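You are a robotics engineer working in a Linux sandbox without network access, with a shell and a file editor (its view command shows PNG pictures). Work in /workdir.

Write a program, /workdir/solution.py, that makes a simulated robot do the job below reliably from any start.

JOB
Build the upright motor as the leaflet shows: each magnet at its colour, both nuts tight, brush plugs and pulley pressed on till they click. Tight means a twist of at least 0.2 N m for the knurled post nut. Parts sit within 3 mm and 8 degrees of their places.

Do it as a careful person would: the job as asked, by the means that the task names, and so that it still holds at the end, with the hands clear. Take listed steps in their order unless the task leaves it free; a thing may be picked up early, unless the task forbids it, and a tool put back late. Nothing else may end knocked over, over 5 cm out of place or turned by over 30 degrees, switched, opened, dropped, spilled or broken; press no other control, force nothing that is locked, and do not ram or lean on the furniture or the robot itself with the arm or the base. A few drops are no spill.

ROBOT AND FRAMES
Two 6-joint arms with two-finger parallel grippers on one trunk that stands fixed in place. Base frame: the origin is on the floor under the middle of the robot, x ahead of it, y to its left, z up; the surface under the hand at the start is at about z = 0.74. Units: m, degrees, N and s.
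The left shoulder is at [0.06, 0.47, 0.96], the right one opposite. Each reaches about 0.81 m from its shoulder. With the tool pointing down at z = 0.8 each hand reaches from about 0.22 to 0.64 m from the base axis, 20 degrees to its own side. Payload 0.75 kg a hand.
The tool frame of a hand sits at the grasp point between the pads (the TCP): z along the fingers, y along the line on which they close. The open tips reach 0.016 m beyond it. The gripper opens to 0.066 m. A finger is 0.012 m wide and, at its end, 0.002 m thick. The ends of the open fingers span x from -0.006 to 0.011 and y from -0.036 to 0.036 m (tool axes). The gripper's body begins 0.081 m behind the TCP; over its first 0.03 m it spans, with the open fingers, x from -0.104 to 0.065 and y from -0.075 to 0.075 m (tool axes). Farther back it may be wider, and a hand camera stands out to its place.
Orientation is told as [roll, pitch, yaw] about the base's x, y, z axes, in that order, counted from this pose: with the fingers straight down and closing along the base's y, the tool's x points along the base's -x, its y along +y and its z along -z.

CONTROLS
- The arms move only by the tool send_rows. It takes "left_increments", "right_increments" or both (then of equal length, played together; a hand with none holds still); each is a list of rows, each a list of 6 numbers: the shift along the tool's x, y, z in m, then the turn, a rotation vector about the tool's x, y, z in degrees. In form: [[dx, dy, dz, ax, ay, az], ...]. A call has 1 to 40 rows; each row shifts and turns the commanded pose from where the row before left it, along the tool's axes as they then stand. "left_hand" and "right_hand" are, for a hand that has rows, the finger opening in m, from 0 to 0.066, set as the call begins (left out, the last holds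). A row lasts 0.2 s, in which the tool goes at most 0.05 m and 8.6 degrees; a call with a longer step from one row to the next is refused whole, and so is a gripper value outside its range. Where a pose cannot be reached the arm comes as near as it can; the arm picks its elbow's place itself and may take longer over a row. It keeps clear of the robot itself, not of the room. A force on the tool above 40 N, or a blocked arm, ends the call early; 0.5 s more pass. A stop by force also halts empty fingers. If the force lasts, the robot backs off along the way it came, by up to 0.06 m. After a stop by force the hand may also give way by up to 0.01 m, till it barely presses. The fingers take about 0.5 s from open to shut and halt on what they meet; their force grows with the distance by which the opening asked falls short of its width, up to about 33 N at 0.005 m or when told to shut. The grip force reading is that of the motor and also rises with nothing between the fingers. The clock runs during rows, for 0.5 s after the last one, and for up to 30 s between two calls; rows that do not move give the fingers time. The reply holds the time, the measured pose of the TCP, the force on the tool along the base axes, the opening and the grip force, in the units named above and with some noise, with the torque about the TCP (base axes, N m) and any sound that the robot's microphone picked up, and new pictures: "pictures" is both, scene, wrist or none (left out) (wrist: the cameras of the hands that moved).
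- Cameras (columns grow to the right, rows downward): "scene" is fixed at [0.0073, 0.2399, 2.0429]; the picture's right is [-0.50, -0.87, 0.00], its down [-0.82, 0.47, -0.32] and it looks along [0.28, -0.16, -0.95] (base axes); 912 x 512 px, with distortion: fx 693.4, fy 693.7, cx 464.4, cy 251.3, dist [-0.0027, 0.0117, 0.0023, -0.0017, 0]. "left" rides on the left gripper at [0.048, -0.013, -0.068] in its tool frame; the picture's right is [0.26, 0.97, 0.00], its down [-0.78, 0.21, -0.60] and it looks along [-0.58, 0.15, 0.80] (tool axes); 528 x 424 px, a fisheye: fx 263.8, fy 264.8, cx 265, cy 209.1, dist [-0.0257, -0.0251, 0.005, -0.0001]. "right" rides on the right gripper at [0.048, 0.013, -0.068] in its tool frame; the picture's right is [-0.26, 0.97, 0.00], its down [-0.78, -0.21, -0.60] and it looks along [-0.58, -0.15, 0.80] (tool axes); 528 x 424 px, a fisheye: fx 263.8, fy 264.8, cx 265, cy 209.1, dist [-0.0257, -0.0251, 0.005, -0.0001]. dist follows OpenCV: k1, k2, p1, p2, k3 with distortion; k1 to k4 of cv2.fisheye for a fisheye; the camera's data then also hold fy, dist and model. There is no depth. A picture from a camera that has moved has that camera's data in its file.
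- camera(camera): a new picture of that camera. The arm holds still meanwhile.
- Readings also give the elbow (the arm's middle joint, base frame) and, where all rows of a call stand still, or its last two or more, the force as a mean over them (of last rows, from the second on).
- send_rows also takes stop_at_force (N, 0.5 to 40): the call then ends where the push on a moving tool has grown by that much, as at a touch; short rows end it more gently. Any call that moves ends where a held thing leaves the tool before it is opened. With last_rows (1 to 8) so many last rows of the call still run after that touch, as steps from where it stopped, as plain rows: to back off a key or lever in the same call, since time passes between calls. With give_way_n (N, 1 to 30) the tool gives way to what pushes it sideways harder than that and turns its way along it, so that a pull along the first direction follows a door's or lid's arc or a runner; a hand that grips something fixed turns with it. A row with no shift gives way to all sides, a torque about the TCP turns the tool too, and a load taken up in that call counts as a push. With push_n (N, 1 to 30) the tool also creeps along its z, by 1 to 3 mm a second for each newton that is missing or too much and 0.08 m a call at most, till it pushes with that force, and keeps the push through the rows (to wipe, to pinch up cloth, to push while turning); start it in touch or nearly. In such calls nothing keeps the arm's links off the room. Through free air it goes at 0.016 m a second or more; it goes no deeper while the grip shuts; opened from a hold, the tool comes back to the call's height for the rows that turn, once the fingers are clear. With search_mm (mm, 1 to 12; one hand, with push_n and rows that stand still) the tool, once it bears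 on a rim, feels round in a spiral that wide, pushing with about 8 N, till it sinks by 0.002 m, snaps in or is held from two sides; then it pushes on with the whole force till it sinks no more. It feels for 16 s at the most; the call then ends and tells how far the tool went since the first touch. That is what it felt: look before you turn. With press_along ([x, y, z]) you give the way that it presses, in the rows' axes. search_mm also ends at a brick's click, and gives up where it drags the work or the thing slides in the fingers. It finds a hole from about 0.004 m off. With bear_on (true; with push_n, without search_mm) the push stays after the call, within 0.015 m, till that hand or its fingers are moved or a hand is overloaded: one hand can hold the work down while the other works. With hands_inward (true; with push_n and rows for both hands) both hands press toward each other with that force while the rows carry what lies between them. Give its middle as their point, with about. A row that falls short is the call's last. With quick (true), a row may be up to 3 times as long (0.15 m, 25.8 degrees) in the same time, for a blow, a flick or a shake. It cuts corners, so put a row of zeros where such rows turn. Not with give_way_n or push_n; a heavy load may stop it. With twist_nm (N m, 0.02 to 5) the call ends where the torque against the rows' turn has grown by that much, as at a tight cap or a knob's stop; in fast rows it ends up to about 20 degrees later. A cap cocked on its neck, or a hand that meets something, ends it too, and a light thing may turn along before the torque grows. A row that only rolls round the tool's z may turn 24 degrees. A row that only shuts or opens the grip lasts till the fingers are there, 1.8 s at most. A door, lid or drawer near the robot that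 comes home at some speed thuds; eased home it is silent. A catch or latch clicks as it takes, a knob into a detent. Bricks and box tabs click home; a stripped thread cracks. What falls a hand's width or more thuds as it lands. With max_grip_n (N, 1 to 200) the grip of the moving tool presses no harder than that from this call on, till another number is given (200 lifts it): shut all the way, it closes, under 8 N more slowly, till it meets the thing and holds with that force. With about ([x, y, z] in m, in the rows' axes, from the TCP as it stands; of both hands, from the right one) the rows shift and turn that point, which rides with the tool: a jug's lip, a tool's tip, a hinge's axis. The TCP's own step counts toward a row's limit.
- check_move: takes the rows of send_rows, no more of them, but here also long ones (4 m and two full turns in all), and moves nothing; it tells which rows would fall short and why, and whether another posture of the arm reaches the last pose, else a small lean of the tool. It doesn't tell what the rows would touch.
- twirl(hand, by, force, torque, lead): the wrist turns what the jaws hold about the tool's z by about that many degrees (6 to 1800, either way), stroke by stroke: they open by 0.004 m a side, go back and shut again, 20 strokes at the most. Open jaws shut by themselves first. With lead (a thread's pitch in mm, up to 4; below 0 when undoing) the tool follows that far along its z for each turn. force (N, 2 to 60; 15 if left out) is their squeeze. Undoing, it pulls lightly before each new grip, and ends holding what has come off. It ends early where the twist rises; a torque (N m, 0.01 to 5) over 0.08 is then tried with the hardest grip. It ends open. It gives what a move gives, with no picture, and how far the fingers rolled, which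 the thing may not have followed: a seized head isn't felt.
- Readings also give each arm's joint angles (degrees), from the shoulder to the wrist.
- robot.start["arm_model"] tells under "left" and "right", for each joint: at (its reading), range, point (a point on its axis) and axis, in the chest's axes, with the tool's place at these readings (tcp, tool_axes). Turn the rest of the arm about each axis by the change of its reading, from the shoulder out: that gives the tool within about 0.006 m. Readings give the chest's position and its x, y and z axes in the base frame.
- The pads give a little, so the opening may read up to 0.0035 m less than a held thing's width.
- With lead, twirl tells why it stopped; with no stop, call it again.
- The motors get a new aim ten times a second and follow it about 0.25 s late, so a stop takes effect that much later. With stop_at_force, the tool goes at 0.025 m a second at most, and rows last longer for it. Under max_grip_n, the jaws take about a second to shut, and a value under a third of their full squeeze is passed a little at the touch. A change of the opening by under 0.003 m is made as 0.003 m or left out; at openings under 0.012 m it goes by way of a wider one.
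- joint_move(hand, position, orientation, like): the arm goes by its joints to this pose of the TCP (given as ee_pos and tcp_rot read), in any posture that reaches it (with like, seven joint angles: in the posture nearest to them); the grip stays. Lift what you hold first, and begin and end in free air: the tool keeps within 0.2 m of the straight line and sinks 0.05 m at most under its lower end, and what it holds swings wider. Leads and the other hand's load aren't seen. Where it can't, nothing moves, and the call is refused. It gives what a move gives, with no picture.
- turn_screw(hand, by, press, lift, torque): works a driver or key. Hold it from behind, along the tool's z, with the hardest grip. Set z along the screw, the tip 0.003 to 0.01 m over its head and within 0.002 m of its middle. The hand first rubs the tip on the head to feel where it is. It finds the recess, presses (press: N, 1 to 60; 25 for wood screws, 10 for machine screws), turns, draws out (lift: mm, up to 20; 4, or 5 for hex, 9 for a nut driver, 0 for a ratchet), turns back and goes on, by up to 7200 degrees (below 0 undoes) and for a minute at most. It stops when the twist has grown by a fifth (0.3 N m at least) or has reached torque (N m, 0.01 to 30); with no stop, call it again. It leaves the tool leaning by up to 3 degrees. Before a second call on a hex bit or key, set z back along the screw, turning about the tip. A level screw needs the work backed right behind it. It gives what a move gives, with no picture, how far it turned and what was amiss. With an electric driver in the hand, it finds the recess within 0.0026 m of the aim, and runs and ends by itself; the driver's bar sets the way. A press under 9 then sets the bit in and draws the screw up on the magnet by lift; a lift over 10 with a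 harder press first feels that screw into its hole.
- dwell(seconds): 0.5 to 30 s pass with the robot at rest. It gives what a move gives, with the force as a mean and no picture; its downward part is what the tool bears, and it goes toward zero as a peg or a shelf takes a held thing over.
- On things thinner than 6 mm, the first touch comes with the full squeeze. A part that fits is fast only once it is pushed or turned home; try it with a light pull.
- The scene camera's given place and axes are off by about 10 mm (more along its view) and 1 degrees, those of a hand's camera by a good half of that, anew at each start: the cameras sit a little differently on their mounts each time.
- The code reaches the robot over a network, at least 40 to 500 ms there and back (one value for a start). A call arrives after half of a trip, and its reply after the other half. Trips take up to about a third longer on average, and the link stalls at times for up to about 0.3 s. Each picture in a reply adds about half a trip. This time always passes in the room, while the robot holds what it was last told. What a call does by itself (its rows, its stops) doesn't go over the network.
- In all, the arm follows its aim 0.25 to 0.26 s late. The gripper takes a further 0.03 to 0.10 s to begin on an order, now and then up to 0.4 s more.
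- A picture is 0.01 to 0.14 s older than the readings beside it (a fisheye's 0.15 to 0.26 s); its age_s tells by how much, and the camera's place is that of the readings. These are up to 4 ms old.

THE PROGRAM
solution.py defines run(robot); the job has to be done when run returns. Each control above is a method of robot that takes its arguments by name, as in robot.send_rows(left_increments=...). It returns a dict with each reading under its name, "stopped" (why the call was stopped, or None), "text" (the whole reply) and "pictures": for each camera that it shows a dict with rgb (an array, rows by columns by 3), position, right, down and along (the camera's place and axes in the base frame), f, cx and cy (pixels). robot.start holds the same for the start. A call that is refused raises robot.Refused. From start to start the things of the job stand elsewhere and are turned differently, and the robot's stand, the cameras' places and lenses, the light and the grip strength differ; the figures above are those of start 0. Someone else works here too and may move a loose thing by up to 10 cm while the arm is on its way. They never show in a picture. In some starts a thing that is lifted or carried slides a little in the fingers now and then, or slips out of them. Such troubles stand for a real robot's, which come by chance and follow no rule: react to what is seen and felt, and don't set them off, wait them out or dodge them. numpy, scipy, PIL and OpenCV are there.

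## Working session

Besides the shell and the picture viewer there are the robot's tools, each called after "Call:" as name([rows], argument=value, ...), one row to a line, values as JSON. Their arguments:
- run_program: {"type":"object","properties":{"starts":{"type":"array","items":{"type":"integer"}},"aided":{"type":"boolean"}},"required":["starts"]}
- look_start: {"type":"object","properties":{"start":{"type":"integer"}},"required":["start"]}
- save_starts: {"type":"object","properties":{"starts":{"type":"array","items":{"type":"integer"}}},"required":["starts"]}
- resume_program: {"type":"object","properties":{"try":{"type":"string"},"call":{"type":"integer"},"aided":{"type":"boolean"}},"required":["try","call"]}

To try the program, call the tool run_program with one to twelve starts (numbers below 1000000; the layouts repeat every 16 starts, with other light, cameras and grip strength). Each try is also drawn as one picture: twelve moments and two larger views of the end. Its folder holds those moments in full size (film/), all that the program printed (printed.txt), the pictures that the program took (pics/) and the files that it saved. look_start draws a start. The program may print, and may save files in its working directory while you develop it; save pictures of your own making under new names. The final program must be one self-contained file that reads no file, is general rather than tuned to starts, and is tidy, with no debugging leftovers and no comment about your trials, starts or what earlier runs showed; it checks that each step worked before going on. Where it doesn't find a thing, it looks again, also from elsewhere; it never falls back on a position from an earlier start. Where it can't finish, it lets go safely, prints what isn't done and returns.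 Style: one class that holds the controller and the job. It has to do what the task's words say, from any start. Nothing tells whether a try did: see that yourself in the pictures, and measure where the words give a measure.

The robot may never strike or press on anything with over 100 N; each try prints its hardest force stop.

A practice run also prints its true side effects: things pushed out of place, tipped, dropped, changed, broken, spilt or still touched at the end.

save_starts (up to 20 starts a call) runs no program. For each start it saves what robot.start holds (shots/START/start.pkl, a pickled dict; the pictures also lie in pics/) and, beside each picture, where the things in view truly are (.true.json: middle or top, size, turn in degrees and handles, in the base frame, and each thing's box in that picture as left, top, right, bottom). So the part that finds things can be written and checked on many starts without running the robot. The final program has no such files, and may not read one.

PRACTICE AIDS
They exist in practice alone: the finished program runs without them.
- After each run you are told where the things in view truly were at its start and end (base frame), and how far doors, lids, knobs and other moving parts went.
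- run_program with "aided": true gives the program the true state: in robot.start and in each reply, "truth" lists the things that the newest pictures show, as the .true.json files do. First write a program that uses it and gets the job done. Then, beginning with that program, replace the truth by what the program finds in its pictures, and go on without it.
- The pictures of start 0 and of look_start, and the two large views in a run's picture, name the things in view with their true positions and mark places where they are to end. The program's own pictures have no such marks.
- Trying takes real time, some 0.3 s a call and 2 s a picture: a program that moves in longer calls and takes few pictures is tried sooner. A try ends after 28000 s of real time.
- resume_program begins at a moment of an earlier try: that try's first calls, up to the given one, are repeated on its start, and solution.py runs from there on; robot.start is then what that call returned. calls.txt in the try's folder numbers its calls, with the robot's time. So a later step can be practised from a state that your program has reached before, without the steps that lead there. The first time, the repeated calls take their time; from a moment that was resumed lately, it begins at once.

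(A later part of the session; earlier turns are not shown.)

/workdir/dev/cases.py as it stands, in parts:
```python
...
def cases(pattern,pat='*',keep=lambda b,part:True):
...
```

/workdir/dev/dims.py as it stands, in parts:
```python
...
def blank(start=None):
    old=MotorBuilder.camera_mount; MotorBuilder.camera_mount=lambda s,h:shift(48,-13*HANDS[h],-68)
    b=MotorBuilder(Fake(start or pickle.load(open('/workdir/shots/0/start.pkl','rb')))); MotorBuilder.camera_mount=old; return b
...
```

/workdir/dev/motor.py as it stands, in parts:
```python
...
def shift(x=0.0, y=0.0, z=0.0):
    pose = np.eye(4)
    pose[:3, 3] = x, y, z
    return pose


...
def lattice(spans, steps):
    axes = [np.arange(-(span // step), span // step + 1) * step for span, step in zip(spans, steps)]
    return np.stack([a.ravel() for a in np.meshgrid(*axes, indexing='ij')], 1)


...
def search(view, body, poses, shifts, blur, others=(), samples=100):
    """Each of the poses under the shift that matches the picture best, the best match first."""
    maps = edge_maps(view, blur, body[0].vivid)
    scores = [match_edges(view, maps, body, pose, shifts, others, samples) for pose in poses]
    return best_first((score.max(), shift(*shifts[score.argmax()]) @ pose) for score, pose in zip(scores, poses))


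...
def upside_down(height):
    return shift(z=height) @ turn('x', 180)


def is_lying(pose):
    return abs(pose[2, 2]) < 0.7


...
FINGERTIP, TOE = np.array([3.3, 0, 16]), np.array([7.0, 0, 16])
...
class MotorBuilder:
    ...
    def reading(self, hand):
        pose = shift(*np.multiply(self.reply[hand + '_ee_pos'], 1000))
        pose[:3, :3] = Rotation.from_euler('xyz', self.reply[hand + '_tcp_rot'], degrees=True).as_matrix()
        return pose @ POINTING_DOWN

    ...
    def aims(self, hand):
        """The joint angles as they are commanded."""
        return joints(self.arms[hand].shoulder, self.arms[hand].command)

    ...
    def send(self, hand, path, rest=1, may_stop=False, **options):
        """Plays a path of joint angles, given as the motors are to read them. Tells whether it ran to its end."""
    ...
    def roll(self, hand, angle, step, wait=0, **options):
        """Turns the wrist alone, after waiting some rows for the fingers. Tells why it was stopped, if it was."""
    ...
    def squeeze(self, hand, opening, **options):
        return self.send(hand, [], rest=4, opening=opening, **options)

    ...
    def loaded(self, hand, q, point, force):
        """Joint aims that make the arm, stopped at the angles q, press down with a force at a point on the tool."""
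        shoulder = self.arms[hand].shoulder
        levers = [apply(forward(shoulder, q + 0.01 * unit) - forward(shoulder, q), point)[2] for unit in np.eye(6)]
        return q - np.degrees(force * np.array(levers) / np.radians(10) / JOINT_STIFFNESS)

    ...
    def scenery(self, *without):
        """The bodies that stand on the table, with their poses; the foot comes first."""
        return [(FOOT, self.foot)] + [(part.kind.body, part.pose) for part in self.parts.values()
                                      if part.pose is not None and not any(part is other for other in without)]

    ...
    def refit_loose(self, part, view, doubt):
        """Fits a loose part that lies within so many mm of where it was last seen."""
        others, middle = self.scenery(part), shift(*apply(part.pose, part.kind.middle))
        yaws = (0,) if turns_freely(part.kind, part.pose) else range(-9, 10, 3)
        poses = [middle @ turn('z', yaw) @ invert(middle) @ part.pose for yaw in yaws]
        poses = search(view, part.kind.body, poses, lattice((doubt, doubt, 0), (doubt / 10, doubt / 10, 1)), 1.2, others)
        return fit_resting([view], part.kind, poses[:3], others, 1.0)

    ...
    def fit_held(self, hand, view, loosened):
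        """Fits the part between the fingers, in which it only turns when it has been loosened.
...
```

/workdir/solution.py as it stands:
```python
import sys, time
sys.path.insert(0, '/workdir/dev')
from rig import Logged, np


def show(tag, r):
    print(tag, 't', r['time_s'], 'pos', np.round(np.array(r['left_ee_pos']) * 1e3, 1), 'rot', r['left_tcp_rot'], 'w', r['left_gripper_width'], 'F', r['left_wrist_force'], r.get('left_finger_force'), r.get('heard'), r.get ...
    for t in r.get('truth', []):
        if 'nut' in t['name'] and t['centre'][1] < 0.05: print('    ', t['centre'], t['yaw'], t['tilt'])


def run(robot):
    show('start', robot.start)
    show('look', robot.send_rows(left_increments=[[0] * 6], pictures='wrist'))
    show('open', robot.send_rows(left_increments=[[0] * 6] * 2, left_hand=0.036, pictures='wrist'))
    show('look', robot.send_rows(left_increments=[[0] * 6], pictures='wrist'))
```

```bash
cd /workdir && cp dev/final.py dev/final_055.py && cp dev/final.py solution.py; sed -n 290,450p src/e_control.py; grep -n "^def " src/c_vision.py | cut -c1-120; sed -n '/^def fit(/,/^def search/p' src/c_vision.py
```

```text
    def strain(self, hand, tools):
        """How awkward tool poses are for an arm; infinite where it cannot work."""
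        shoulder = self.arms[hand].shoulder
        q, reach = joints(shoulder, tools), length(tools[..., :3, 3] - WRIST_TO_TCP * tools[..., :3, 2] - shoulder)
        cost = ((np.maximum(reach - 550, 0) / 25) ** 2 + (np.maximum(q[..., 1] - 64, 0) / 2.5) ** 2 + (q[..., 3] / 100) ** 2
                + (np.maximum(40 - q[..., 4], 0) / 15) ** 2 + (q[..., 5] / 130) ** 2
                + 7.5 * (1 + tools[..., 2, 2]) + 30 * tools[..., 2, 1] ** 2)
        lowest = (tools[..., 2, :3] @ HOUSING_CORNERS.T).min(-1) + tools[..., 2, 3]
        works = ((reach < 592) & (reach > 250) & (q[..., 1] < 68.5) & (np.abs(q[..., 3]) < 130) & (q[..., 4] > 18)
                 & (q[..., 4] < 118) & (np.abs(q[..., 5]) < 165) & (lowest > self.table + 10))
        return np.where(works, cost, np.inf)

    def scenery(self, *without):
        """The bodies that stand on the table, with their poses; the foot comes first."""
        return [(FOOT, self.foot)] + [(part.kind.body, part.pose) for part in self.parts.values()
                                      if part.pose is not None and not any(part is other for other in without)]

    def motor(self):
        """The foot as one body with the bridge and the nuts once they are tight, and the rest of the scenery."""
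        firm = [self.parts[name] for name in ('bridge', 'left nut', 'right nut') if self.parts['right nut'].done]
        return FOOT + [placed(solid, part.seat) for part in firm for solid in part.kind.body], self.scenery(*firm)[1:]

    def on_motor(self, pose):
        return (np.abs(invert(self.foot) @ pose)[:2, 3] < (45, 65)).all()

    def cloud(self, without):
        return np.vstack([apply(pose, skin_of(body)) for body, pose in self.scenery(without)])

    def crowding(self, hand, tool, opening, cloud):
        """The cost of having the hand so near to the robot's own body and to other things."""
        arm, jaws = self.arms[hand], fingers(opening)
        points = apply(forward(arm.shoulder, joints(arm.shoulder, tool) - arm.offsets), skin_of(jaws + HOUSING))
        if ((points[:, 0] < DECK_FRONT) & (points[:, 2] < DECK_TOP)).any():
            return np.inf
        room = min(clearance(jaws, tool, cloud), clearance(HOUSING, tool, cloud) - 4)
        return np.inf if room < 1.2 else (max(7 - room, 0) / 2.5) ** 2

    def free_opening(self, hand, tool, part):
        """How wide the fingers can open round a part without coming near anything else."""
        cloud = self.cloud(part)
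        slope = abs(tool[2, 1]) * (apply(tool, FINGERTIP)[2] < self.table + 12)

        def cost(opening):
            lopsided = max((opening + part.width) / 2 * slope - 4.5, 0)
            return (min(self.crowding(hand, tool, opening, cloud), 20 + opening) + lopsided ** 2
                    - 1.8 * np.log(opening - part.width))

        return min((min(part.width + spare, WIDE_OPEN) for spare in (26, 20, 15, 11, 8, 5)), key=cost)

    def free_places(self, part, rest):
        """The part's poses in this rest on bare table, within the area that the parts came from."""
        radius = length(apply(rest, part.kind.skin)[:, :2]).max()
        spots = self.foot[:2, 3] + lattice((300, 300), (30, 30))
        spots = spots[self.area.find_simplex(spots) >= 0]
        spots = spots[KDTree(self.cloud(part)[:, :2]).query(spots)[0] > radius + 25]
        yaws = (0,) if turns_freely(part.kind, rest) else range(0, 360, 20)
        return [shift(*spot, self.table) @ turn('z', yaw) @ rest for spot in spots for yaw in yaws]

    def route(self, part, rest, must_stop=False):
        """The next carry of a part: to its seat, or to a place on the table, in this rest, from which it gets there.

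        The chain of stances is chosen by strain; crowding, which takes longer to reckon, is added for those chosen.
        """
        kind, cloud = part.kind, self.cloud(part)
        carries = list(carries_for(kind, tilt(part.pose) > 45))

        def station(poses, rise, spare, inexact):
            costs = [np.maximum(*(self.strain(carry.hand, shift(z=z) @ poses @ carry.grip) for z in (0, rise)))
                     + (0 if carry.exact else inexact * carry.clumsy) for carry in carries]
            return Record(poses=poses, costs=np.array(costs), spare=spare, checked=set())

        places = self.free_places(part, rest)
        start = station(equivalents(kind, [part.pose], range(-32, 33, 8)), 40, 8, 1)
        table = station(equivalents(kind, places), 40, 10, 1) if places else start
        seat = station(equivalents(kind, [shift(z=3) @ self.foot @ part.seat @ kind.entry]),
                       part.mouths[0].height - part.seat[2, 3] + 11, 5, np.inf)
        if kind.rocks and is_lying(part.pose):  # it is stood up on the table first, if that can be done
            must_stop = must_stop or not is_lying(rest)
            slopes = np.abs([(start.poses @ carry.grip)[..., 2, 1] for carry in carries])
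            start.costs[np.abs(slopes - abs(part.pose[2, 1]) / 2) > 0.05] = np.inf
        seat.costs += [poor_sight(seat.poses @ carry.grip, kind) for carry in carries]
        for failure in part.failures:
            start.costs[[carry.hand == failure.hand and np.abs(carry.grip - failure.grip)[:3, :3].max() < 0.15
                         for carry in carries]] += 3
        settled = False
        while not settled:
            chain, settled = cheapest_chain(start, table, seat, must_stop), True
            if not chain:
                return None
            for stop, i, place in chain:
                stance, carry = (i, place, stop.costs[i, place].argmin()), carries[i]
                if stance not in stop.checked:
                    tool = stop.poses[stance[1:]] @ carry.grip
                    stop.costs[stance] += self.crowding(carry.hand, tool, carry.width + stop.spare, cloud)
                    stop.checked.add(stance)
                    settled = False
        plan = carries[chain[0][1]]
        plan.part = part
        plan.start, plan.end = (stop.poses[place, stop.costs[i, place].argmin()] for stop, i, place in chain[:2])
        plan.seat = invert(self.foot) @ shift(z=-3) @ plan.end if chain[1][0] is seat else None
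        self.debug('route', None, None, None, (part.name, [(carries[c].hand[0], round(float(stop.costs[c, p].min()), 1)) for stop, c, p in chain], tilt(plan.start @ plan.grip @ POINTING_DOWN), tilt(plan.end @ plan.grip @ POINTING_DOWN), plan.width))
        return plan

    def plan_carry(self, part):
        """Plans for a part. Failing that, one of the same kind takes its turn, or else one that crowds it is moved away."""
        loose = [other for other in self.parts.values()
                 if other is not part and other.kind is not BLOCK and other.pose is not None and not other.fitted]
        for twin in (part, *(other for other in loose if other.kind is part.kind)):
            part.pose, twin.pose = twin.pose, part.pose
            nearest = sorted(part.kind.rests, key=lambda pose: length(pose[2, :3] - part.pose[2, :3]))
            for rest in part.kind.rests if part.kind.rocks else nearest:
                if plan := self.route(part, rest):
                    return plan
        skin = KDTree(apply(part.pose, part.kind.skin))
        for other in loose:
            crowds = skin.query(apply(other.pose, other.kind.skin))[0].min() < 20
            if crowds and (plan := self.route(other, other.kind.rests[0], must_stop=True)):
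                return plan
        return None

    def easiest(self, hand, tools, part, opening, costs=0):
        """The least cost of strain and crowding among tool poses at a part, and the number of that pose."""
        cloud, best = self.cloud(part), (np.inf, 0)
        costs = costs + np.maximum(self.strain(hand, tools), self.strain(hand, shift(z=25) @ tools))
        for i in np.argsort(costs):
            if costs[i] < best[0]:
                best = min(best, (costs[i] + self.crowding(hand, tools[i], opening, cloud), i))
        return best

    def stance_over(self, part, point, opening):
        """The hand and tool pose that most easily bring the fingers' toe to a true point on a fitted part."""
        tools = np.array([shift(*point) @ turn('z', bearing) @ turn('y', -lean) @ POINTING_DOWN @ shift(*-TOE)
                          for bearing in range(0, 360, 15) for lean in range(0, 31, 5)])
        (cost, i), hand = min((self.easiest(hand, tools, part, opening), hand) for hand in HANDS)
        if cost == np.inf:
            raise RuntimeError(f'no arm can reach the {part.name} on the motor')
        return hand, tools[i]

    def place_for(self, hand):
        """Where to put the held part down: as near to where it came from as the present grip allows."""
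        part = self.arms[hand].held
        rest = min(part.kind.rests, key=lambda pose: length(pose[2, :3] - part.home[2, :3]))
        places = self.free_places(part, rest)
        if not (places and self.on_motor(part.home)):
            places.insert(0, part.home)
        poses = equivalents(part.kind, places).reshape(-1, 4, 4)
        detours = length(poses[:, :2, 3] - part.home[:2, 3]) / 30
        return poses[self.easiest(hand, poses @ part.grip, part, part.width + 8, detours)[1]]
6:def make_view(picture):
12:def project(view, points):
21:def in_picture(view, pixels, margin=4):
28:def in_sight(view, points, others=(), pad=0.4):
36:def colours_at(view, pixels):
42:def visible_edges(view, body, pose, others=()):
55:def hue_first(colours):
59:def nearest_edges(view, pixels, normals, reach, vivid=False):
75:def edge_maps(view, blur, vivid):
87:def match_edges(view, maps, body, pose, shifts, others, samples):
101:def best_first(matches):
105:def search(view, body, poses, shifts, blur, others=(), samples=100):
112:def fit(views, body, pose, spread, others=(), frame=None, prior=None, reaches=(4, 3, 2, 2)):
147:def best_fit(views, body, poses, spread, others=(), **options):
152:def table_map(view, corner, size, cell, height):
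161:def edge_plan(views, corner, size, height):
174:def match_on_plan(plan_at, body, pose):
188:def tint(view, body, pose, others=()):
201:def foot_pattern(yaw, cell):
214:def spot_motor(view, body, table, riders):
236:def fit_motor(view, body, pose, doubt, others):
242:def locate_camera(picture, nominal, opening):
def fit(views, body, pose, spread, others=(), frame=None, prior=None, reaches=(4, 3, 2, 2)):
    """Fits a body's edges to the pictures. Spread is how far it may lie from the prior, along and about the frame.

    The result tells the pose, the share of the edges that were found there, and the weight of those in sight.
    """
    prior = pose if prior is None else prior
    frame = prior if frame is None else frame
    back, stiffness = invert(frame), 1 / np.square(spread, dtype=float)
    state = to_six(back @ pose @ invert(prior) @ frame)
    result = Record(pose=pose, support=0.0, seen=0.0)
    for reach in reaches:
        rows = [np.zeros((0, 9))]
        for view in views:
            points, pixels, normals, weights = visible_edges(view, body, result.pose, others)
            if len(points):
                gain = np.stack([((project(view, points + 0.05 * axis) - pixels) * normals).sum(1) / 0.05
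                                 for axis in frame[:3, :3].T], 1)
                rows.append(np.c_[gain, np.radians(np.cross(apply(back, points) - state[:3], gain)),
                                  np.transpose(nearest_edges(view, pixels, normals, reach, body[0].vivid)), weights])
        rows = np.vstack(rows)
        if len(rows) < 6:
            return Record(pose=result.pose, support=0.0, seen=0.0)
        gain, (distance, strength, weights) = rows[:, :6], rows[:, 6:].T
        step = np.zeros(6)
        for scale in reach / np.arange(1, 5):
            trust = weights * np.minimum(strength, 16) / 16 / (1 + ((distance - gain @ step) / scale) ** 2)
            step = np.linalg.solve(gain.T @ (gain * trust[:, None]) + np.diag(stiffness),
                                   gain.T @ (trust * distance) - stiffness * state)
        state = to_six(shift(*(state[:3] + step[:3])) @ from_six([0, 0, 0, *step[3:]]) @ from_six([0, 0, 0, *state[3:]]))
        matched = (strength > 4) * np.exp(-((distance - gain @ step) / 1.1) ** 4)
        result = Record(pose=frame @ from_six(state) @ back @ prior, support=weights @ matched / weights.sum(),
                        seen=weights.sum())
    return result


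def best_fit(views, body, poses, spread, others=(), **options):
    return max((fit(views, body, pose, spread, others, **options) for pose in poses),
               key=lambda found: found.support * found.seen / (found.seen + 10))


def table_map(view, corner, size, cell, height):
    """The picture laid onto a level plane: log colours by cell, and which cells are in sight."""
    x, y = np.meshgrid(*(corner[i] + cell * np.arange(size[i]) for i in (0, 1)), indexing='ij')
    points = np.stack([x, y, np.full(x.shape, height)], -1)
    coarse = points[1::3, 1::3]
    seen = in_sight(view, coarse.reshape(-1, 3), pad=1.5).reshape(coarse.shape[:2]).astype(np.float32)
    return np.log(colours_at(view, project(view, points)) + 6), cv2.resize(seen, x.shape[::-1]) > 0.99


def edge_plan(views, corner, size, height):
    """The pictures' edges laid onto a level plane and averaged, as complex numbers with twice their direction."""
    total, count = 0, 0.3
    for view in views:
        image, seen = table_map(view, corner, size, CELL, height)
        slopes = cv2.Sobel(image, cv2.CV_32F, 0, 1, scale=1 / 8) + 1j * cv2.Sobel(image, cv2.CV_32F, 1, 0, scale=1 / 8)
        edges, eye = (slopes ** 2).sum(-1), view.camera[:3, 3] - [*corner, height]
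        squares = np.add.outer(*((CELL * np.arange(size[i]) - eye[i]) ** 2 for i in (0, 1))) + eye[2] ** 2
        weight = (seen * (250 ** 2 / squares) ** 2).astype(np.float32)
        total, count = total + weight * edges / (np.abs(edges) + 0.1 ** 2), count + weight
    return np.pad(total / count, MARGIN)


def match_on_plan(plan_at, body, pose):
    """How well a body's edges, seen from above, match the plans when it is shifted to each of their cells."""
    eye = apply(invert(pose), [0, 0, 1e4])
    edges = outline(body, eye)
    edges = edges[~hidden(body, edges[:, :3], eye)]
    ways = edges[:, 3:6] @ pose[:2, :3].T @ [1, 1j]
    level = np.flatnonzero(np.abs(ways) > 0.7)
    level, total = level[::len(level) // 60 + 1], 0
    for (x, y, z), way in zip(apply(pose, edges[level, :3]), ways[level]):
        plan, (i, j) = plan_at(2 * round(z / 2)), np.round([x / CELL, y / CELL]).astype(int) + MARGIN
        total = total - (plan[i:i - 2 * MARGIN, j:j - 2 * MARGIN] * np.complex64(way.conjugate() ** 2)).real
    return total / len(level)


def tint(view, body, pose, others=()):
    """A body's colour against the table around it, in logs; None where too little of it is in sight."""
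    skin, eye = skin_of(body), apply(invert(pose), view.camera[:3, 3])
    middle = skin.mean(0)
    points = apply(pose, skin + (middle - skin) / length(middle - skin)[:, None] * 0.9)
    points = points[in_sight(view, points, others) & ~hidden(body, skin, eye)]
    around = apply(pose, middle) * [1, 1, 0] + lattice((100, 100, 0), (10, 10, 1)) + [0, 0, apply(pose, skin)[:, 2].min()]
    around = around[in_sight(view, around, others)]
    if min(len(points), len(around)) > 12:
        return np.subtract(*(np.median(np.log(colours_at(view, project(view, p)) + 6), 0) for p in (points, around)))
    return None


def foot_pattern(yaw, cell):
    """The foot from above, in log colours against the table."""
    span = int(84 / cell)
    x, y, _ = np.moveaxis(apply(turn('z', -yaw), cell * lattice((span, span, 0), (1, 1, 1))), -1, 0)
    pattern = np.ones((len(x), 3))
    pattern[(abs(x) < 45) & (abs(y) < 65)] = 0.4, 0.63, 0.77
    pattern[np.hypot(x, y) < 25] = 0.35
    pattern[np.hypot(x + 25, y - 45) < 12] = 1.1, 0.42, 0.5
    pattern[np.hypot(x + 25, y + 45) < 12] = 0.35, 0.55, 1.3
    pattern[(abs(x + 37) < 5) & (abs(y) < 26)] = 0.95, 0.85, 0.5
    return np.log(pattern).reshape(2 * span + 1, 2 * span + 1, 3)


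def spot_motor(view, body, table, riders):
    """Finds the motor anywhere on the table, in a picture whose pose may be some degrees off. Riders hide bits of it."""
    corner, cell = np.array([120.0, -450.0]), 3.0
    image, seen = table_map(view, corner, (220, 300), cell, table + PLATE_TOP)
    image[~seen] = np.median(image[seen], 0)
    guesses, results = [], []
    for yaw in range(0, 360, 10):
        pattern = hue_first(foot_pattern(yaw, cell))
        match = cv2.matchTemplate(hue_first(image), pattern, cv2.TM_CCOEFF_NORMED)
        at = np.unravel_index(match.argmax(), match.shape)
        guesses.append((match.max(), shift(*(corner + cell * np.add(at, len(pattern) // 2)), table) @ turn('z', yaw)))
    for _, guess in sorted(guesses, key=lambda found: -found[0])[:4]:
        sight = (guess[:3, 3] - view.camera[:3, 3]) / length(guess[:3, 3] - view.camera[:3, 3])
        shifts = (lattice((7, 7, 0), (1.4, 1.4, 1))[None] + np.outer(np.arange(-24, 25, 6), sight)[:, None]).reshape(-1, 3)
        poses = [guess @ from_six([0, 0, 0, *angles]) for angles in lattice((4, 4, 6), (4, 4, 3))]
        pose = search(view, body, poses, shifts, 1.5, [(rider, guess @ seat) for rider, seat in riders], samples=70)[0]
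        results.append(fit_motor(view, body, pose, 5, [(rider, pose @ seat) for rider, seat in riders]))
        if results[-1].support > 0.75:
            break
    return max(results, key=lambda found: found.support)


def fit_motor(view, body, pose, doubt, others):
    """Fits the motor from a pose that is off by about so many mm."""
    pose = search(view, body, [pose], lattice((doubt,) * 3, (doubt / 5,) * 3), 1.2, others)[0]
    return fit([view], body, pose, [doubt] * 3 + [doubt / 2] * 3, others, reaches=(4, 3, 3, 2, 2))


def locate_camera(picture, nominal, opening):
    """The camera's true pose on the tool, from where the fingers appear in its picture."""
    view, body = make_view(picture), fingers(opening)
    pose = search(view, body, [invert(nominal)], lattice((18,) * 3, (1.2,) * 3), 2.0, samples=70)[0]
    found = fit([view], body, pose, [10] * 3 + [1.5] * 3, frame=np.eye(4), prior=invert(nominal), reaches=(6, 4, 3, 2, 2))
    return invert(found.pose)
```

```bash
cd /workdir && cat dev/cases.py; ls runs/049_start216/cases | grep -i nut | head -30 | tr '\n' ' '; ls runs/040_start103/cases | grep -i "held" | tail -22 | tr '\n' ' '
```

```text
"""iterate over recorded measurement cases with the current code"""
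from dims import *
import fnmatch
def runs(pat='*'): return [d.split('/')[-2] for p in pat.split(',') for d in sorted(glob.glob(f'/workdir/runs/{p}*/cases'))]
def cases(pattern,pat='*',keep=lambda b,part:True):
    for run in runs(pat):
        files=sorted(glob.glob(f'{rundir(run)}/cases/*.pkl')); sel=[f for f in files if fnmatch.fnmatch(os.path.basename(f)[5:-4],pattern)]
        if not sel or not os.path.exists(rundir(run)+'/log.pkl'): continue
        L=log_of(run); b=blank(); restore(b,b.robot,files[0])
        ft=[t for l in L[:50] for t in l['r'].get('truth',[]) if 'foot' in t['name']]
        C=b.foot@invert(true_pose(ft[-1])) if ft else None; sight0=len(b.sightings)
        for f in sel:
            restore(b,b.robot,f); n=b.robot.base; name=os.path.basename(f)[:-4].split('_')[-1].replace('-',' ')
            for p in b.parts.values(): p.mouths=([s[3] for s in STEPS if s[0]==p.name]+[None])[0]; p.seat=([s[2] for s in STEPS if s[0]==p.name]+[None])[0]
            r=L[n]['r']; hand=[h for h in r['pictures'] if h!='scene'][0]
            part=b.parts.get(name) or b.arms[hand].held
            if not keep(b,part): continue
            v=view_at(b,L,n); b.debug=lambda *a:None
            if b.arms[hand].held and 'refit_held' not in f: v.obstacles.append((b.arms[hand].held.kind.body,b.carried(hand)))
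            t=None
            if part is not None and C is not None and b.surveys==1:
                key={'ring':'yoke ring'}.get(part.name,part.name.replace('left ','').replace('right ',''))
                at=apply(b.carried(hand) if b.arms[hand].held is part else part.pose,part.kind.middle)
                ts=[dict(t,at=apply(C,np.array(t['centre'])*1e3),yaw=t['yaw']+heading(C[:2,0])) for t in r.get('truth',[]) if key in t['name'] and 'centre' in t and 'panel' not in t['name']]
                t=min(ts,key=lambda t:length(t['at']-at),default=None)
            yield Record(run=run,n=n,b=b,view=v,hand=hand,part=part,truth=t,C=C,reply=r)
        del L
0278_confirm_left-nut.pkl 0280_confirm_left-nut.pkl 0300_gap_under_left-nut.pkl 0312_gap_under_left-nut.pkl 0316_gap_under_left-nut.pkl 0322_gap_under_left-nut.pkl 0330_gap_under_left-nut.pkl 0334_gap_under_left-nut.pkl 0338_gap_under_left-nut.pkl 0342_gap_under_left-nut.pkl 0346_gap_under_left-nut.pkl 0366_gap_under_left-nut.pkl 0370_confirm_right-nut.pkl 0373_confirm_right-nut.pkl 0390_gap_under_right-nut.pkl 0402_gap_under_right-nut.pkl 0406_gap_under_right-nut.pkl 0415_gap_under_right-nut.pkl 0426_gap_under_right-nut.pkl 0430_gap_under_right-nut.pkl 0434_gap_under_right-nut.pkl 0438_gap_under_right-nut.pkl 0442_gap_under_right-nut.pkl 0466_gap_under_right-nut.pkl 0190_refit_held_right.pkl 0195_refit_held_right.pkl 0217_refit_held_left.pkl 0221_refit_held_left.pkl 0227_refit_held_left.pkl 0241_refit_held_left.pkl 0244_refit_held_left.pkl 0257_refit_held_left.pkl 0261_refit_held_left.pkl 0278_refit_held_left.pkl 0282_refit_held_left.pkl 0323_refit_held_right.pkl 0327_refit_held_right.pkl 0330_refit_held_right.pkl 0341_refit_held_right.pkl 0345_refit_held_right.pkl 0356_refit_held_right.pkl 0360_refit_held_right.pkl 0364_refit_held_right.pkl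 0400_refit_held_right.pkl 0405_refit_held_right.pkl 0407_refit_held_right.pkl 
```

```bash
cd /workdir && cat > dev/flipnut.py <<'EOF'
"""evidence for a nut as it is believed to lie against the other way round"""
from cases import *
FLIP=upside_down(16.5)
def evidence(view,pose,others):
    frame=pose@shift(z=8.25)
    poses=search(view,NUT.body,[pose],lattice((2,2,2),(1,1,1)),1.0,others)
    f=max((fit([view],NUT.body,p,[1.5,1.5,1.5,3,3,.01],others,frame=frame,prior=pose) for p in (pose,poses[0])),key=lambda f:f.seen*(f.support-.4))
    return f
if __name__=='__main__':
  for pattern in sys.argv[2].split(','):
    last=None
    for c in cases(pattern,sys.argv[1],lambda b,p:p is not None and p.kind is NUT):
        b=c.b
        if 'held' in pattern:
            if not hasattr(c.part,'illusion'): c.part.illusion=0
            pose=b.fit_held(c.hand,c.view,False).pose; others=b.scenery()
        else: pose=b.refit_loose(c.part,c.view,6).pose; others=b.scenery(c.part)
        a,f=evidence(c.view,pose,others),evidence(c.view,pose@FLIP,others)
        if c.run!=last: print(); print(c.run,end=': '); last=c.run
        print(f"{c.n}{'L' if is_lying(pose) else ''} {a.seen*(a.support-.4):.0f}/{f.seen*(f.support-.4):.0f}",end='  ',flush=True)
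EOF
./py dev/flipnut.py 040,041,048,049 'refit_held*'
```

```text
040_start100: 275 57/36  279 61/36  282 60/36  363 63/36  367 58/29  369 61/32  
040_start101: 238 66/44  240 62/38  266 54/24  270 52/22  275 51/21  355 58/43  359 62/51  362 66/51  
040_start103: 323 57/37  327 53/29  330 49/24  341 54/30  345 48/17  356 49/29  360 50/32  364 47/24  400 56/69  405 43/64  407 47/67  
040_start105: 264 53/30  269 51/23  271 48/20  372 51/32  377 40/24  382 44/20  490 34/47  492 36/50  508 36/51  512 43/57  515 42/54  
040_start96: 355 58/33  358 54/25  361 59/29  443 60/37  447 53/30  452 57/34  
040_start99: 242 58/42  245 45/29  248 56/31  328 64/37  332 56/36  335 62/37  
041_start1: 280 58/34  283L 43/10  301L 50/28  304 54/40  327 46/36  330L 51/33  346L 45/27  350 61/36  356 62/36  374 59/17  377L 52/11  
041_start3: 192 43/24  195L 51/19  210L 53/49  213 66/41  239 61/43  242L 51/43  260L 53/34  265 54/24  268 57/27  286 52/37  289L 40/12  
041_start4: 364 52/20  367L 56/23  385L 43/33  389 35/21  415 72/49  418L 53/45  434L 55/30  437 68/44  440 68/42  458 45/17  461L 53/18  
041_start8: 294 58/35  297L 45/22  314L 53/40  317 70/48  341 66/47  344L 47/39  361L 53/26  365 58/31  369 62/33  390 45/19  393L 57/17  
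041_start9: 268 51/35  271L 54/36  289L 42/26  292 37/22  336 68/43  339L 53/44  357L 49/27  361 66/38  363 64/35  381 53/16  384L 57/20  
048_start208: 252 60/34  257 63/33  260 63/35  335 57/34  340 60/38  343 59/35  
048_start209: 332 56/39  337 56/41  341 59/41  418 63/37  442 32/23  445L 44/27  466L 54/25  471 68/36  477 68/37  
048_start210: 225 59/29  229 56/21  232 55/23  309 69/49  313 60/45  316 64/47  
048_start211: 301 65/45  305 57/40  308 60/44  394 72/45  399 65/39  405 65/44  
048_start212: 246 66/49  251 64/38  254 66/40  334 66/42  338 65/37  340 64/43  
048_start213: 302 64/42  306 62/39  309 63/40  389 65/43  392 64/44  397 65/45  
048_start214: 319 55/36  322 41/18  325 38/20  403 45/22  407 57/33  410 59/34  
048_start215: 301 62/31  304 61/29  307 61/32  393 51/25  397 53/27  400 44/19  
049_start216: 284 62/40  289 50/27  293 54/26  378 55/24  381 52/28  384 54/30  
049_start217: 282 61/43  286 59/39  289 62/40  380 54/26  384 57/37  387 55/31  
049_start218: 228 59/44  233 56/42  235 56/40  318 62/45  322 67/40  324 68/40  
049_start219: 250 57/34  253 60/27  256 56/25  342 61/33  346 59/32  349 62/34  
049_start220: 341 59/39  347 54/27  349 56/39  449 50/22  453 59/30  457 58/23  
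049_start221: 336 63/45  340 53/40  343 58/45  421 62/40  425 50/34  428 51/40  
049_start222: 397 51/19  401 58/34  405 59/29  529 54/28  532 61/36  535 62/43  
049_start223: 372 56/25  375 52/24  379 56/23  458 61/43  463 62/44  466 60/43  
```

```bash
cd /workdir && ./py dev/flipnut.py 040,041,048,049 'confirm*nut'
```

```text
040_start100: 267 76/52  269 72/41  355 70/51  358 72/52  
040_start101: 230 77/54  232 71/53  249 -57/-71  260 74/53  262 73/50  349 74/49  351 66/40  
040_start103: 299 75/54  301 78/54  317 61/57  319 64/49  392 63/91  396 64/84  
040_start105: 256 71/47  259 72/51  365 71/60  368 69/58  483 59/81  486 43/57  502 61/88  504 57/79  
040_start96: 346 62/57  349 67/45  435 72/51  437 54/35  
040_start99: 232 72/42  238 65/39  320 72/51  322 70/41  
041_start1: 273 69/49  275 68/43  292L 29/22  297L 55/43  320 63/59  323 47/30  339L 58/46  341L 64/41  367 63/44  370 45/32  393L -35/-53  404L -20/-27  
041_start3: 185 61/41  188 48/24  203L 51/41  205L 53/48  232 73/68  234 83/61  252L 66/54  255L 58/31  278 64/47  281 41/22  
041_start4: 357 67/58  359 53/25  375L 14/30  379L 59/44  408 81/69  411 87/59  428L 13/6  430L 68/46  450 65/49  453 42/27  
041_start8: 286 68/50  290 68/45  307L 67/54  309L 69/59  334 81/67  337 80/53  354L 71/47  357L 69/47  383 59/39  386 57/35  
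041_start9: 261 67/50  263 65/45  280L 15/35  284L 56/49  311 66/56  314 54/42  329 61/69  332 78/61  349L 76/63  352L 71/45  374 67/52  377 50/37  400 -18/-24  
048_start208: 242 76/54  247 65/44  327 65/41  329 58/36  
048_start209: 324 73/51  326 69/45  411 76/45  413 71/41  433 80/63  438 45/32  457L 60/42  460L 69/46  
048_start210: 218 75/51  221 79/55  302 75/53  305 71/43  
048_start211: 294 73/47  297 61/35  388 70/48  390 67/39  
048_start212: 239 77/54  242 72/43  325 75/53  328 74/56  
048_start213: 293 74/47  296 72/44  382 76/51  384 65/41  
048_start214: 292 67/61  296 67/42  312 69/63  315 63/52  397 73/54  399 74/56  
048_start215: 294 74/48  296 62/34  387 66/44  389 70/38  
049_start216: 278 69/41  280 68/41  370 71/51  373 72/42  
049_start217: 275 77/59  278 74/54  373 75/57  375 73/51  
049_start218: 222 76/52  224 68/43  310 78/57  312 69/46  
049_start219: 242 70/49  244 76/49  334 73/46  337 64/40  
049_start220: 332 72/41  335 69/42  442 70/55  445 61/29  
049_start221: 325 76/54  330 70/47  413 76/53  415 74/52  
049_start222: 390 76/57  393 74/55  523 66/50  525 74/48  
049_start223: 365 73/50  367 77/51  450 75/51  453 64/38  
```

```bash
cd /workdir && cat > dev/stroke315.py <<'EOF'
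import sys, time
sys.path.insert(0, '/workdir/dev')
from dims import *
LOAD = 0


def show(tag, r):
    print(tag, 't', r['time_s'], 'pos', np.round(np.array(r['left_ee_pos']) * 1e3, 1), 'w', r['left_gripper_width'], 'F', r['left_wrist_force'], r.get('stopped'), [(t['centre'], t['yaw'], t['tilt']) for t in r.get('truth', []) if 'nut' in t['name'] and t['centre'][1] < 0.05])


def run(robot):
    b = blank(); b.robot, b.reply, hand = robot, robot.start, 'left'; b.arms[hand].command = b.reading(hand)
    show('start', b.reply)
    q = b.aims(hand)
    if LOAD:
        b.squeeze(hand, 0, max_grip_n=9); show('shut', b.reply)
        b.send(hand, [b.loaded(hand, q, FINGERTIP, LOAD)], pictures='wrist'); show('loaded', b.reply)
        b.roll(hand, 280, 14, twist_nm=0.06, pictures='wrist')
    else:
        b.roll(hand, 280, 14, wait=7, opening=0, max_grip_n=9, twist_nm=0.06, pictures='wrist')
    show('rolled', b.reply)
    b.send(hand, [np.r_[q[:5], b.aims(hand)[5]]], opening=36, pictures='wrist'); show('open', b.reply)
    b.roll(hand, -280, 23, pictures='wrist'); show('back', b.reply)
EOF
cp dev/stroke315.py solution.py
```

```text
(no output)
```

Call:
resume_program(try="055_start315", call=346, aided=true)

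```text
start 315: the program ran to its end; ended at 901 s after 3 calls; force stops 0; side effects: none; picture: runs/058_start315/film.png
truly, at the start (base frame, m): steel yoke ring middle [0.603, 0.085, 0.756], turned 129.0 degrees; red magnet middle [0.378, 0.295, 0.759], turned -155.0 degrees; blue magnet middle [0.307, 0.132, 0.759], turned 86.0 degrees; copper armature middle [0.345, -0.036, 0.789], turned 137.0 degrees; white thrust collar middle [0.321, 0.205, 0.744], turned 12.0 degrees; brown bearing bridge middle [0.417, 0.231, 0.744], turned -164.0 degrees; knurled post nut middle [0.364, 0.12, 0.746], turned 50.0 degrees; knurled post nut middle [0.31, -0.127, 0.746], turned 152.0 degrees; black brush plug middle [0.488, -0.074, 0.746], turned -166.0 degrees; black brush plug middle [0.438, -0.15, 0.746], turned 13.0 degrees; yellow drive pulley middle [0.365, -0.041, 0.746], turned 64.0 degrees; motor foot middle [0.45, 0.06, 0.786], turned -90.0 degrees; drilled parts block middle [0.585, -0.04, 0.751], turned -90.0 degrees; blue mailer right inner wall middle [0.427, 0.386, 0.741], turned to 0.0 degrees (shut 90.0, open 0.0); blue mailer right wall top middle [0.427, 0.42, 0.741], turned to 0.0 degrees (shut 90.0, open 0.0); blue mailer right front ear middle [0.335, 0.463, 0.741], turned to -0.0 degrees (shut 90.0, open 0.0)
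truly, at the end (base frame, m): steel yoke ring middle [0.446, 0.061, 0.77], turned 84.0 degrees; red magnet middle [0.446, 0.08, 0.776], turned 90.0 degrees; blue magnet middle [0.446, 0.042, 0.776], turned -90.0 degrees; copper armature middle [0.447, 0.06, 0.804], turned 106.0 degrees; brown bearing bridge middle [0.446, 0.06, 0.819], turned 88.0 degrees; knurled post nut middle [0.448, 0.106, 0.829], turned 58.0 degrees; knurled post nut middle [0.445, 0.014, 0.835], turned -113.0 degrees; black brush plug middle [0.488, -0.074, 0.746], turned -166.0 degrees; black brush plug middle [0.438, -0.15, 0.746], turned 13.0 degrees; yellow drive pulley middle [0.365, -0.041, 0.746], turned 64.0 degrees; motor foot middle [0.446, 0.06, 0.786], turned -92.0 degrees; drilled parts block middle [0.585, -0.04, 0.751], turned -90.0 degrees; leaflet middle [0.778, 0.093, 0.873], turned -92.0 degrees; blue mailer right inner wall middle [0.427, 0.386, 0.741], turned to 0.0 degrees (shut 90.0, open 0.0); yellow panel plug middle [0.59, -0.502, 0.746], turned -90.0 degrees; blue mailer right wall top middle [0.427, 0.42, 0.741], turned to 0.0 degrees (shut 90.0, open 0.0)
truly, parts that move: blue mailer right inner wall turns from 90 (shut) to 0 (open) degrees: 0 at the start, 0 to 0 on the way, 0 at the end; blue mailer right wall top turns from 90 (shut) to 0 (open) degrees: 0 at the start, 0 to 0 on the way, 0 at the end; blue mailer right front ear turns from 90 (shut) to 0 (open) degrees: -0 at the start, -0 to -0 on the way, -0 at the end
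start t 885.7 pos [448.7  11.7 846.8] w 0.0357 F [3.4, -5.1, 0.5] None [([0.45, 0.015, 0.835], 169.0, 0)]
rolled t 896.3 pos [442.1  10.8 843.3] w 0.0239 F [-1.8, -0.9, 1.1] None [([0.445, 0.014, 0.835], -113.0, 0)]
open t 897.4 pos [445.4  12.8 843.3] w 0.036 F [0.3, -1.4, -0.6] None [([0.445, 0.014, 0.835], -113.0, 0)]
back t 900.7 pos [447.7  11.6 846.2] w 0.036 F [5.9, -5.4, 0.6] None [([0.445, 0.014, 0.835], -113.0, 0)]
```

```bash
cd /workdir && sed -i 's/^LOAD = 0/LOAD = 3/' dev/stroke315.py && cp dev/stroke315.py solution.py
```

```text
(no output)
```

Call:
resume_program(try="055_start315", call=346, aided=true)

```text
start 315: the program ran to its end; ended at 902 s after 5 calls; force stops 0; side effects: none; picture: runs/059_start315/film.png
truly, at the start (base frame, m): steel yoke ring middle [0.603, 0.085, 0.756], turned 129.0 degrees; red magnet middle [0.378, 0.295, 0.759], turned -155.0 degrees; blue magnet middle [0.307, 0.132, 0.759], turned 86.0 degrees; copper armature middle [0.345, -0.036, 0.789], turned 137.0 degrees; white thrust collar middle [0.321, 0.205, 0.744], turned 12.0 degrees; brown bearing bridge middle [0.417, 0.231, 0.744], turned -164.0 degrees; knurled post nut middle [0.364, 0.12, 0.746], turned 50.0 degrees; knurled post nut middle [0.31, -0.127, 0.746], turned 152.0 degrees; black brush plug middle [0.488, -0.074, 0.746], turned -166.0 degrees; black brush plug middle [0.438, -0.15, 0.746], turned 13.0 degrees; yellow drive pulley middle [0.365, -0.041, 0.746], turned 64.0 degrees; motor foot middle [0.45, 0.06, 0.786], turned -90.0 degrees; drilled parts block middle [0.585, -0.04, 0.751], turned -90.0 degrees; blue mailer right inner wall middle [0.427, 0.386, 0.741], turned to 0.0 degrees (shut 90.0,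 open 0.0); blue mailer right wall top middle [0.427, 0.42, 0.741], turned to 0.0 degrees (shut 90.0, open 0.0); blue mailer right front ear middle [0.335, 0.463, 0.741], turned to -0.0 degrees (shut 90.0, open 0.0)
truly, at the end (base frame, m): steel yoke ring middle [0.447, 0.061, 0.77], turned 84.0 degrees; red magnet middle [0.446, 0.08, 0.776], turned 90.0 degrees; blue magnet middle [0.447, 0.042, 0.776], turned -89.0 degrees; copper armature middle [0.447, 0.06, 0.804], turned 106.0 degrees; brown bearing bridge middle [0.447, 0.06, 0.819], turned 89.0 degrees; knurled post nut middle [0.448, 0.107, 0.829], turned 58.0 degrees; knurled post nut middle [0.446, 0.015, 0.835], turned -112.0 degrees; black brush plug middle [0.488, -0.074, 0.746], turned -166.0 degrees; black brush plug middle [0.438, -0.15, 0.746], turned 13.0 degrees; yellow drive pulley middle [0.365, -0.041, 0.746], turned 64.0 degrees; motor foot middle [0.447, 0.061, 0.786], turned -91.0 degrees; drilled parts block middle [0.585, -0.04, 0.751], turned -90.0 degrees; leaflet middle [0.778, 0.093, 0.873], turned -92.0 degrees; blue mailer right inner wall middle [0.427, 0.386, 0.741], turned to 0.0 degrees (shut 90.0, open 0.0); yellow panel plug middle [0.59, -0.502, 0.746], turned -90.0 degrees; blue mailer right wall top middle [0.427, 0.42, 0.741], turned to 0.0 degrees (shut 90.0, open 0.0)
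truly, parts that move: blue mailer right inner wall turns from 90 (shut) to 0 (open) degrees: 0 at the start, 0 to 0 on the way, 0 at the end; blue mailer right wall top turns from 90 (shut) to 0 (open) degrees: 0 at the start, 0 to 0 on the way, 0 at the end; blue mailer right front ear turns from 90 (shut) to 0 (open) degrees: -0 at the start, -0 to -0 on the way, -0 at the end
start t 885.7 pos [448.7  11.7 846.8] w 0.0357 F [3.4, -5.1, 0.5] None [([0.45, 0.015, 0.835], 169.0, 0)]
shut t 887.9 pos [448.2  14.  845.4] w 0.0239 F [1.2, -2.1, 2.1] None [([0.449, 0.015, 0.835], 169.0, 0)]
loaded t 889.0 pos [448.2  14.  845.3] w 0.0239 F [0.9, -3.3, 4.2] None [([0.449, 0.015, 0.835], 169.0, 0)]
rolled t 897.0 pos [442.7  10.9 842.8] w 0.0239 F [-6.2, 4.2, 1.3] None [([0.446, 0.015, 0.835], -112.0, 0)]
open t 898.1 pos [446.   12.5 843.3] w 0.036 F [-3.7, 4.3, -0.6] None [([0.446, 0.015, 0.835], -112.0, 0)]
back t 901.5 pos [446.5  12.6 843.8] w 0.036 F [0.9, -1.9, 0.2] None [([0.446, 0.015, 0.835], -112.0, 0)]
```

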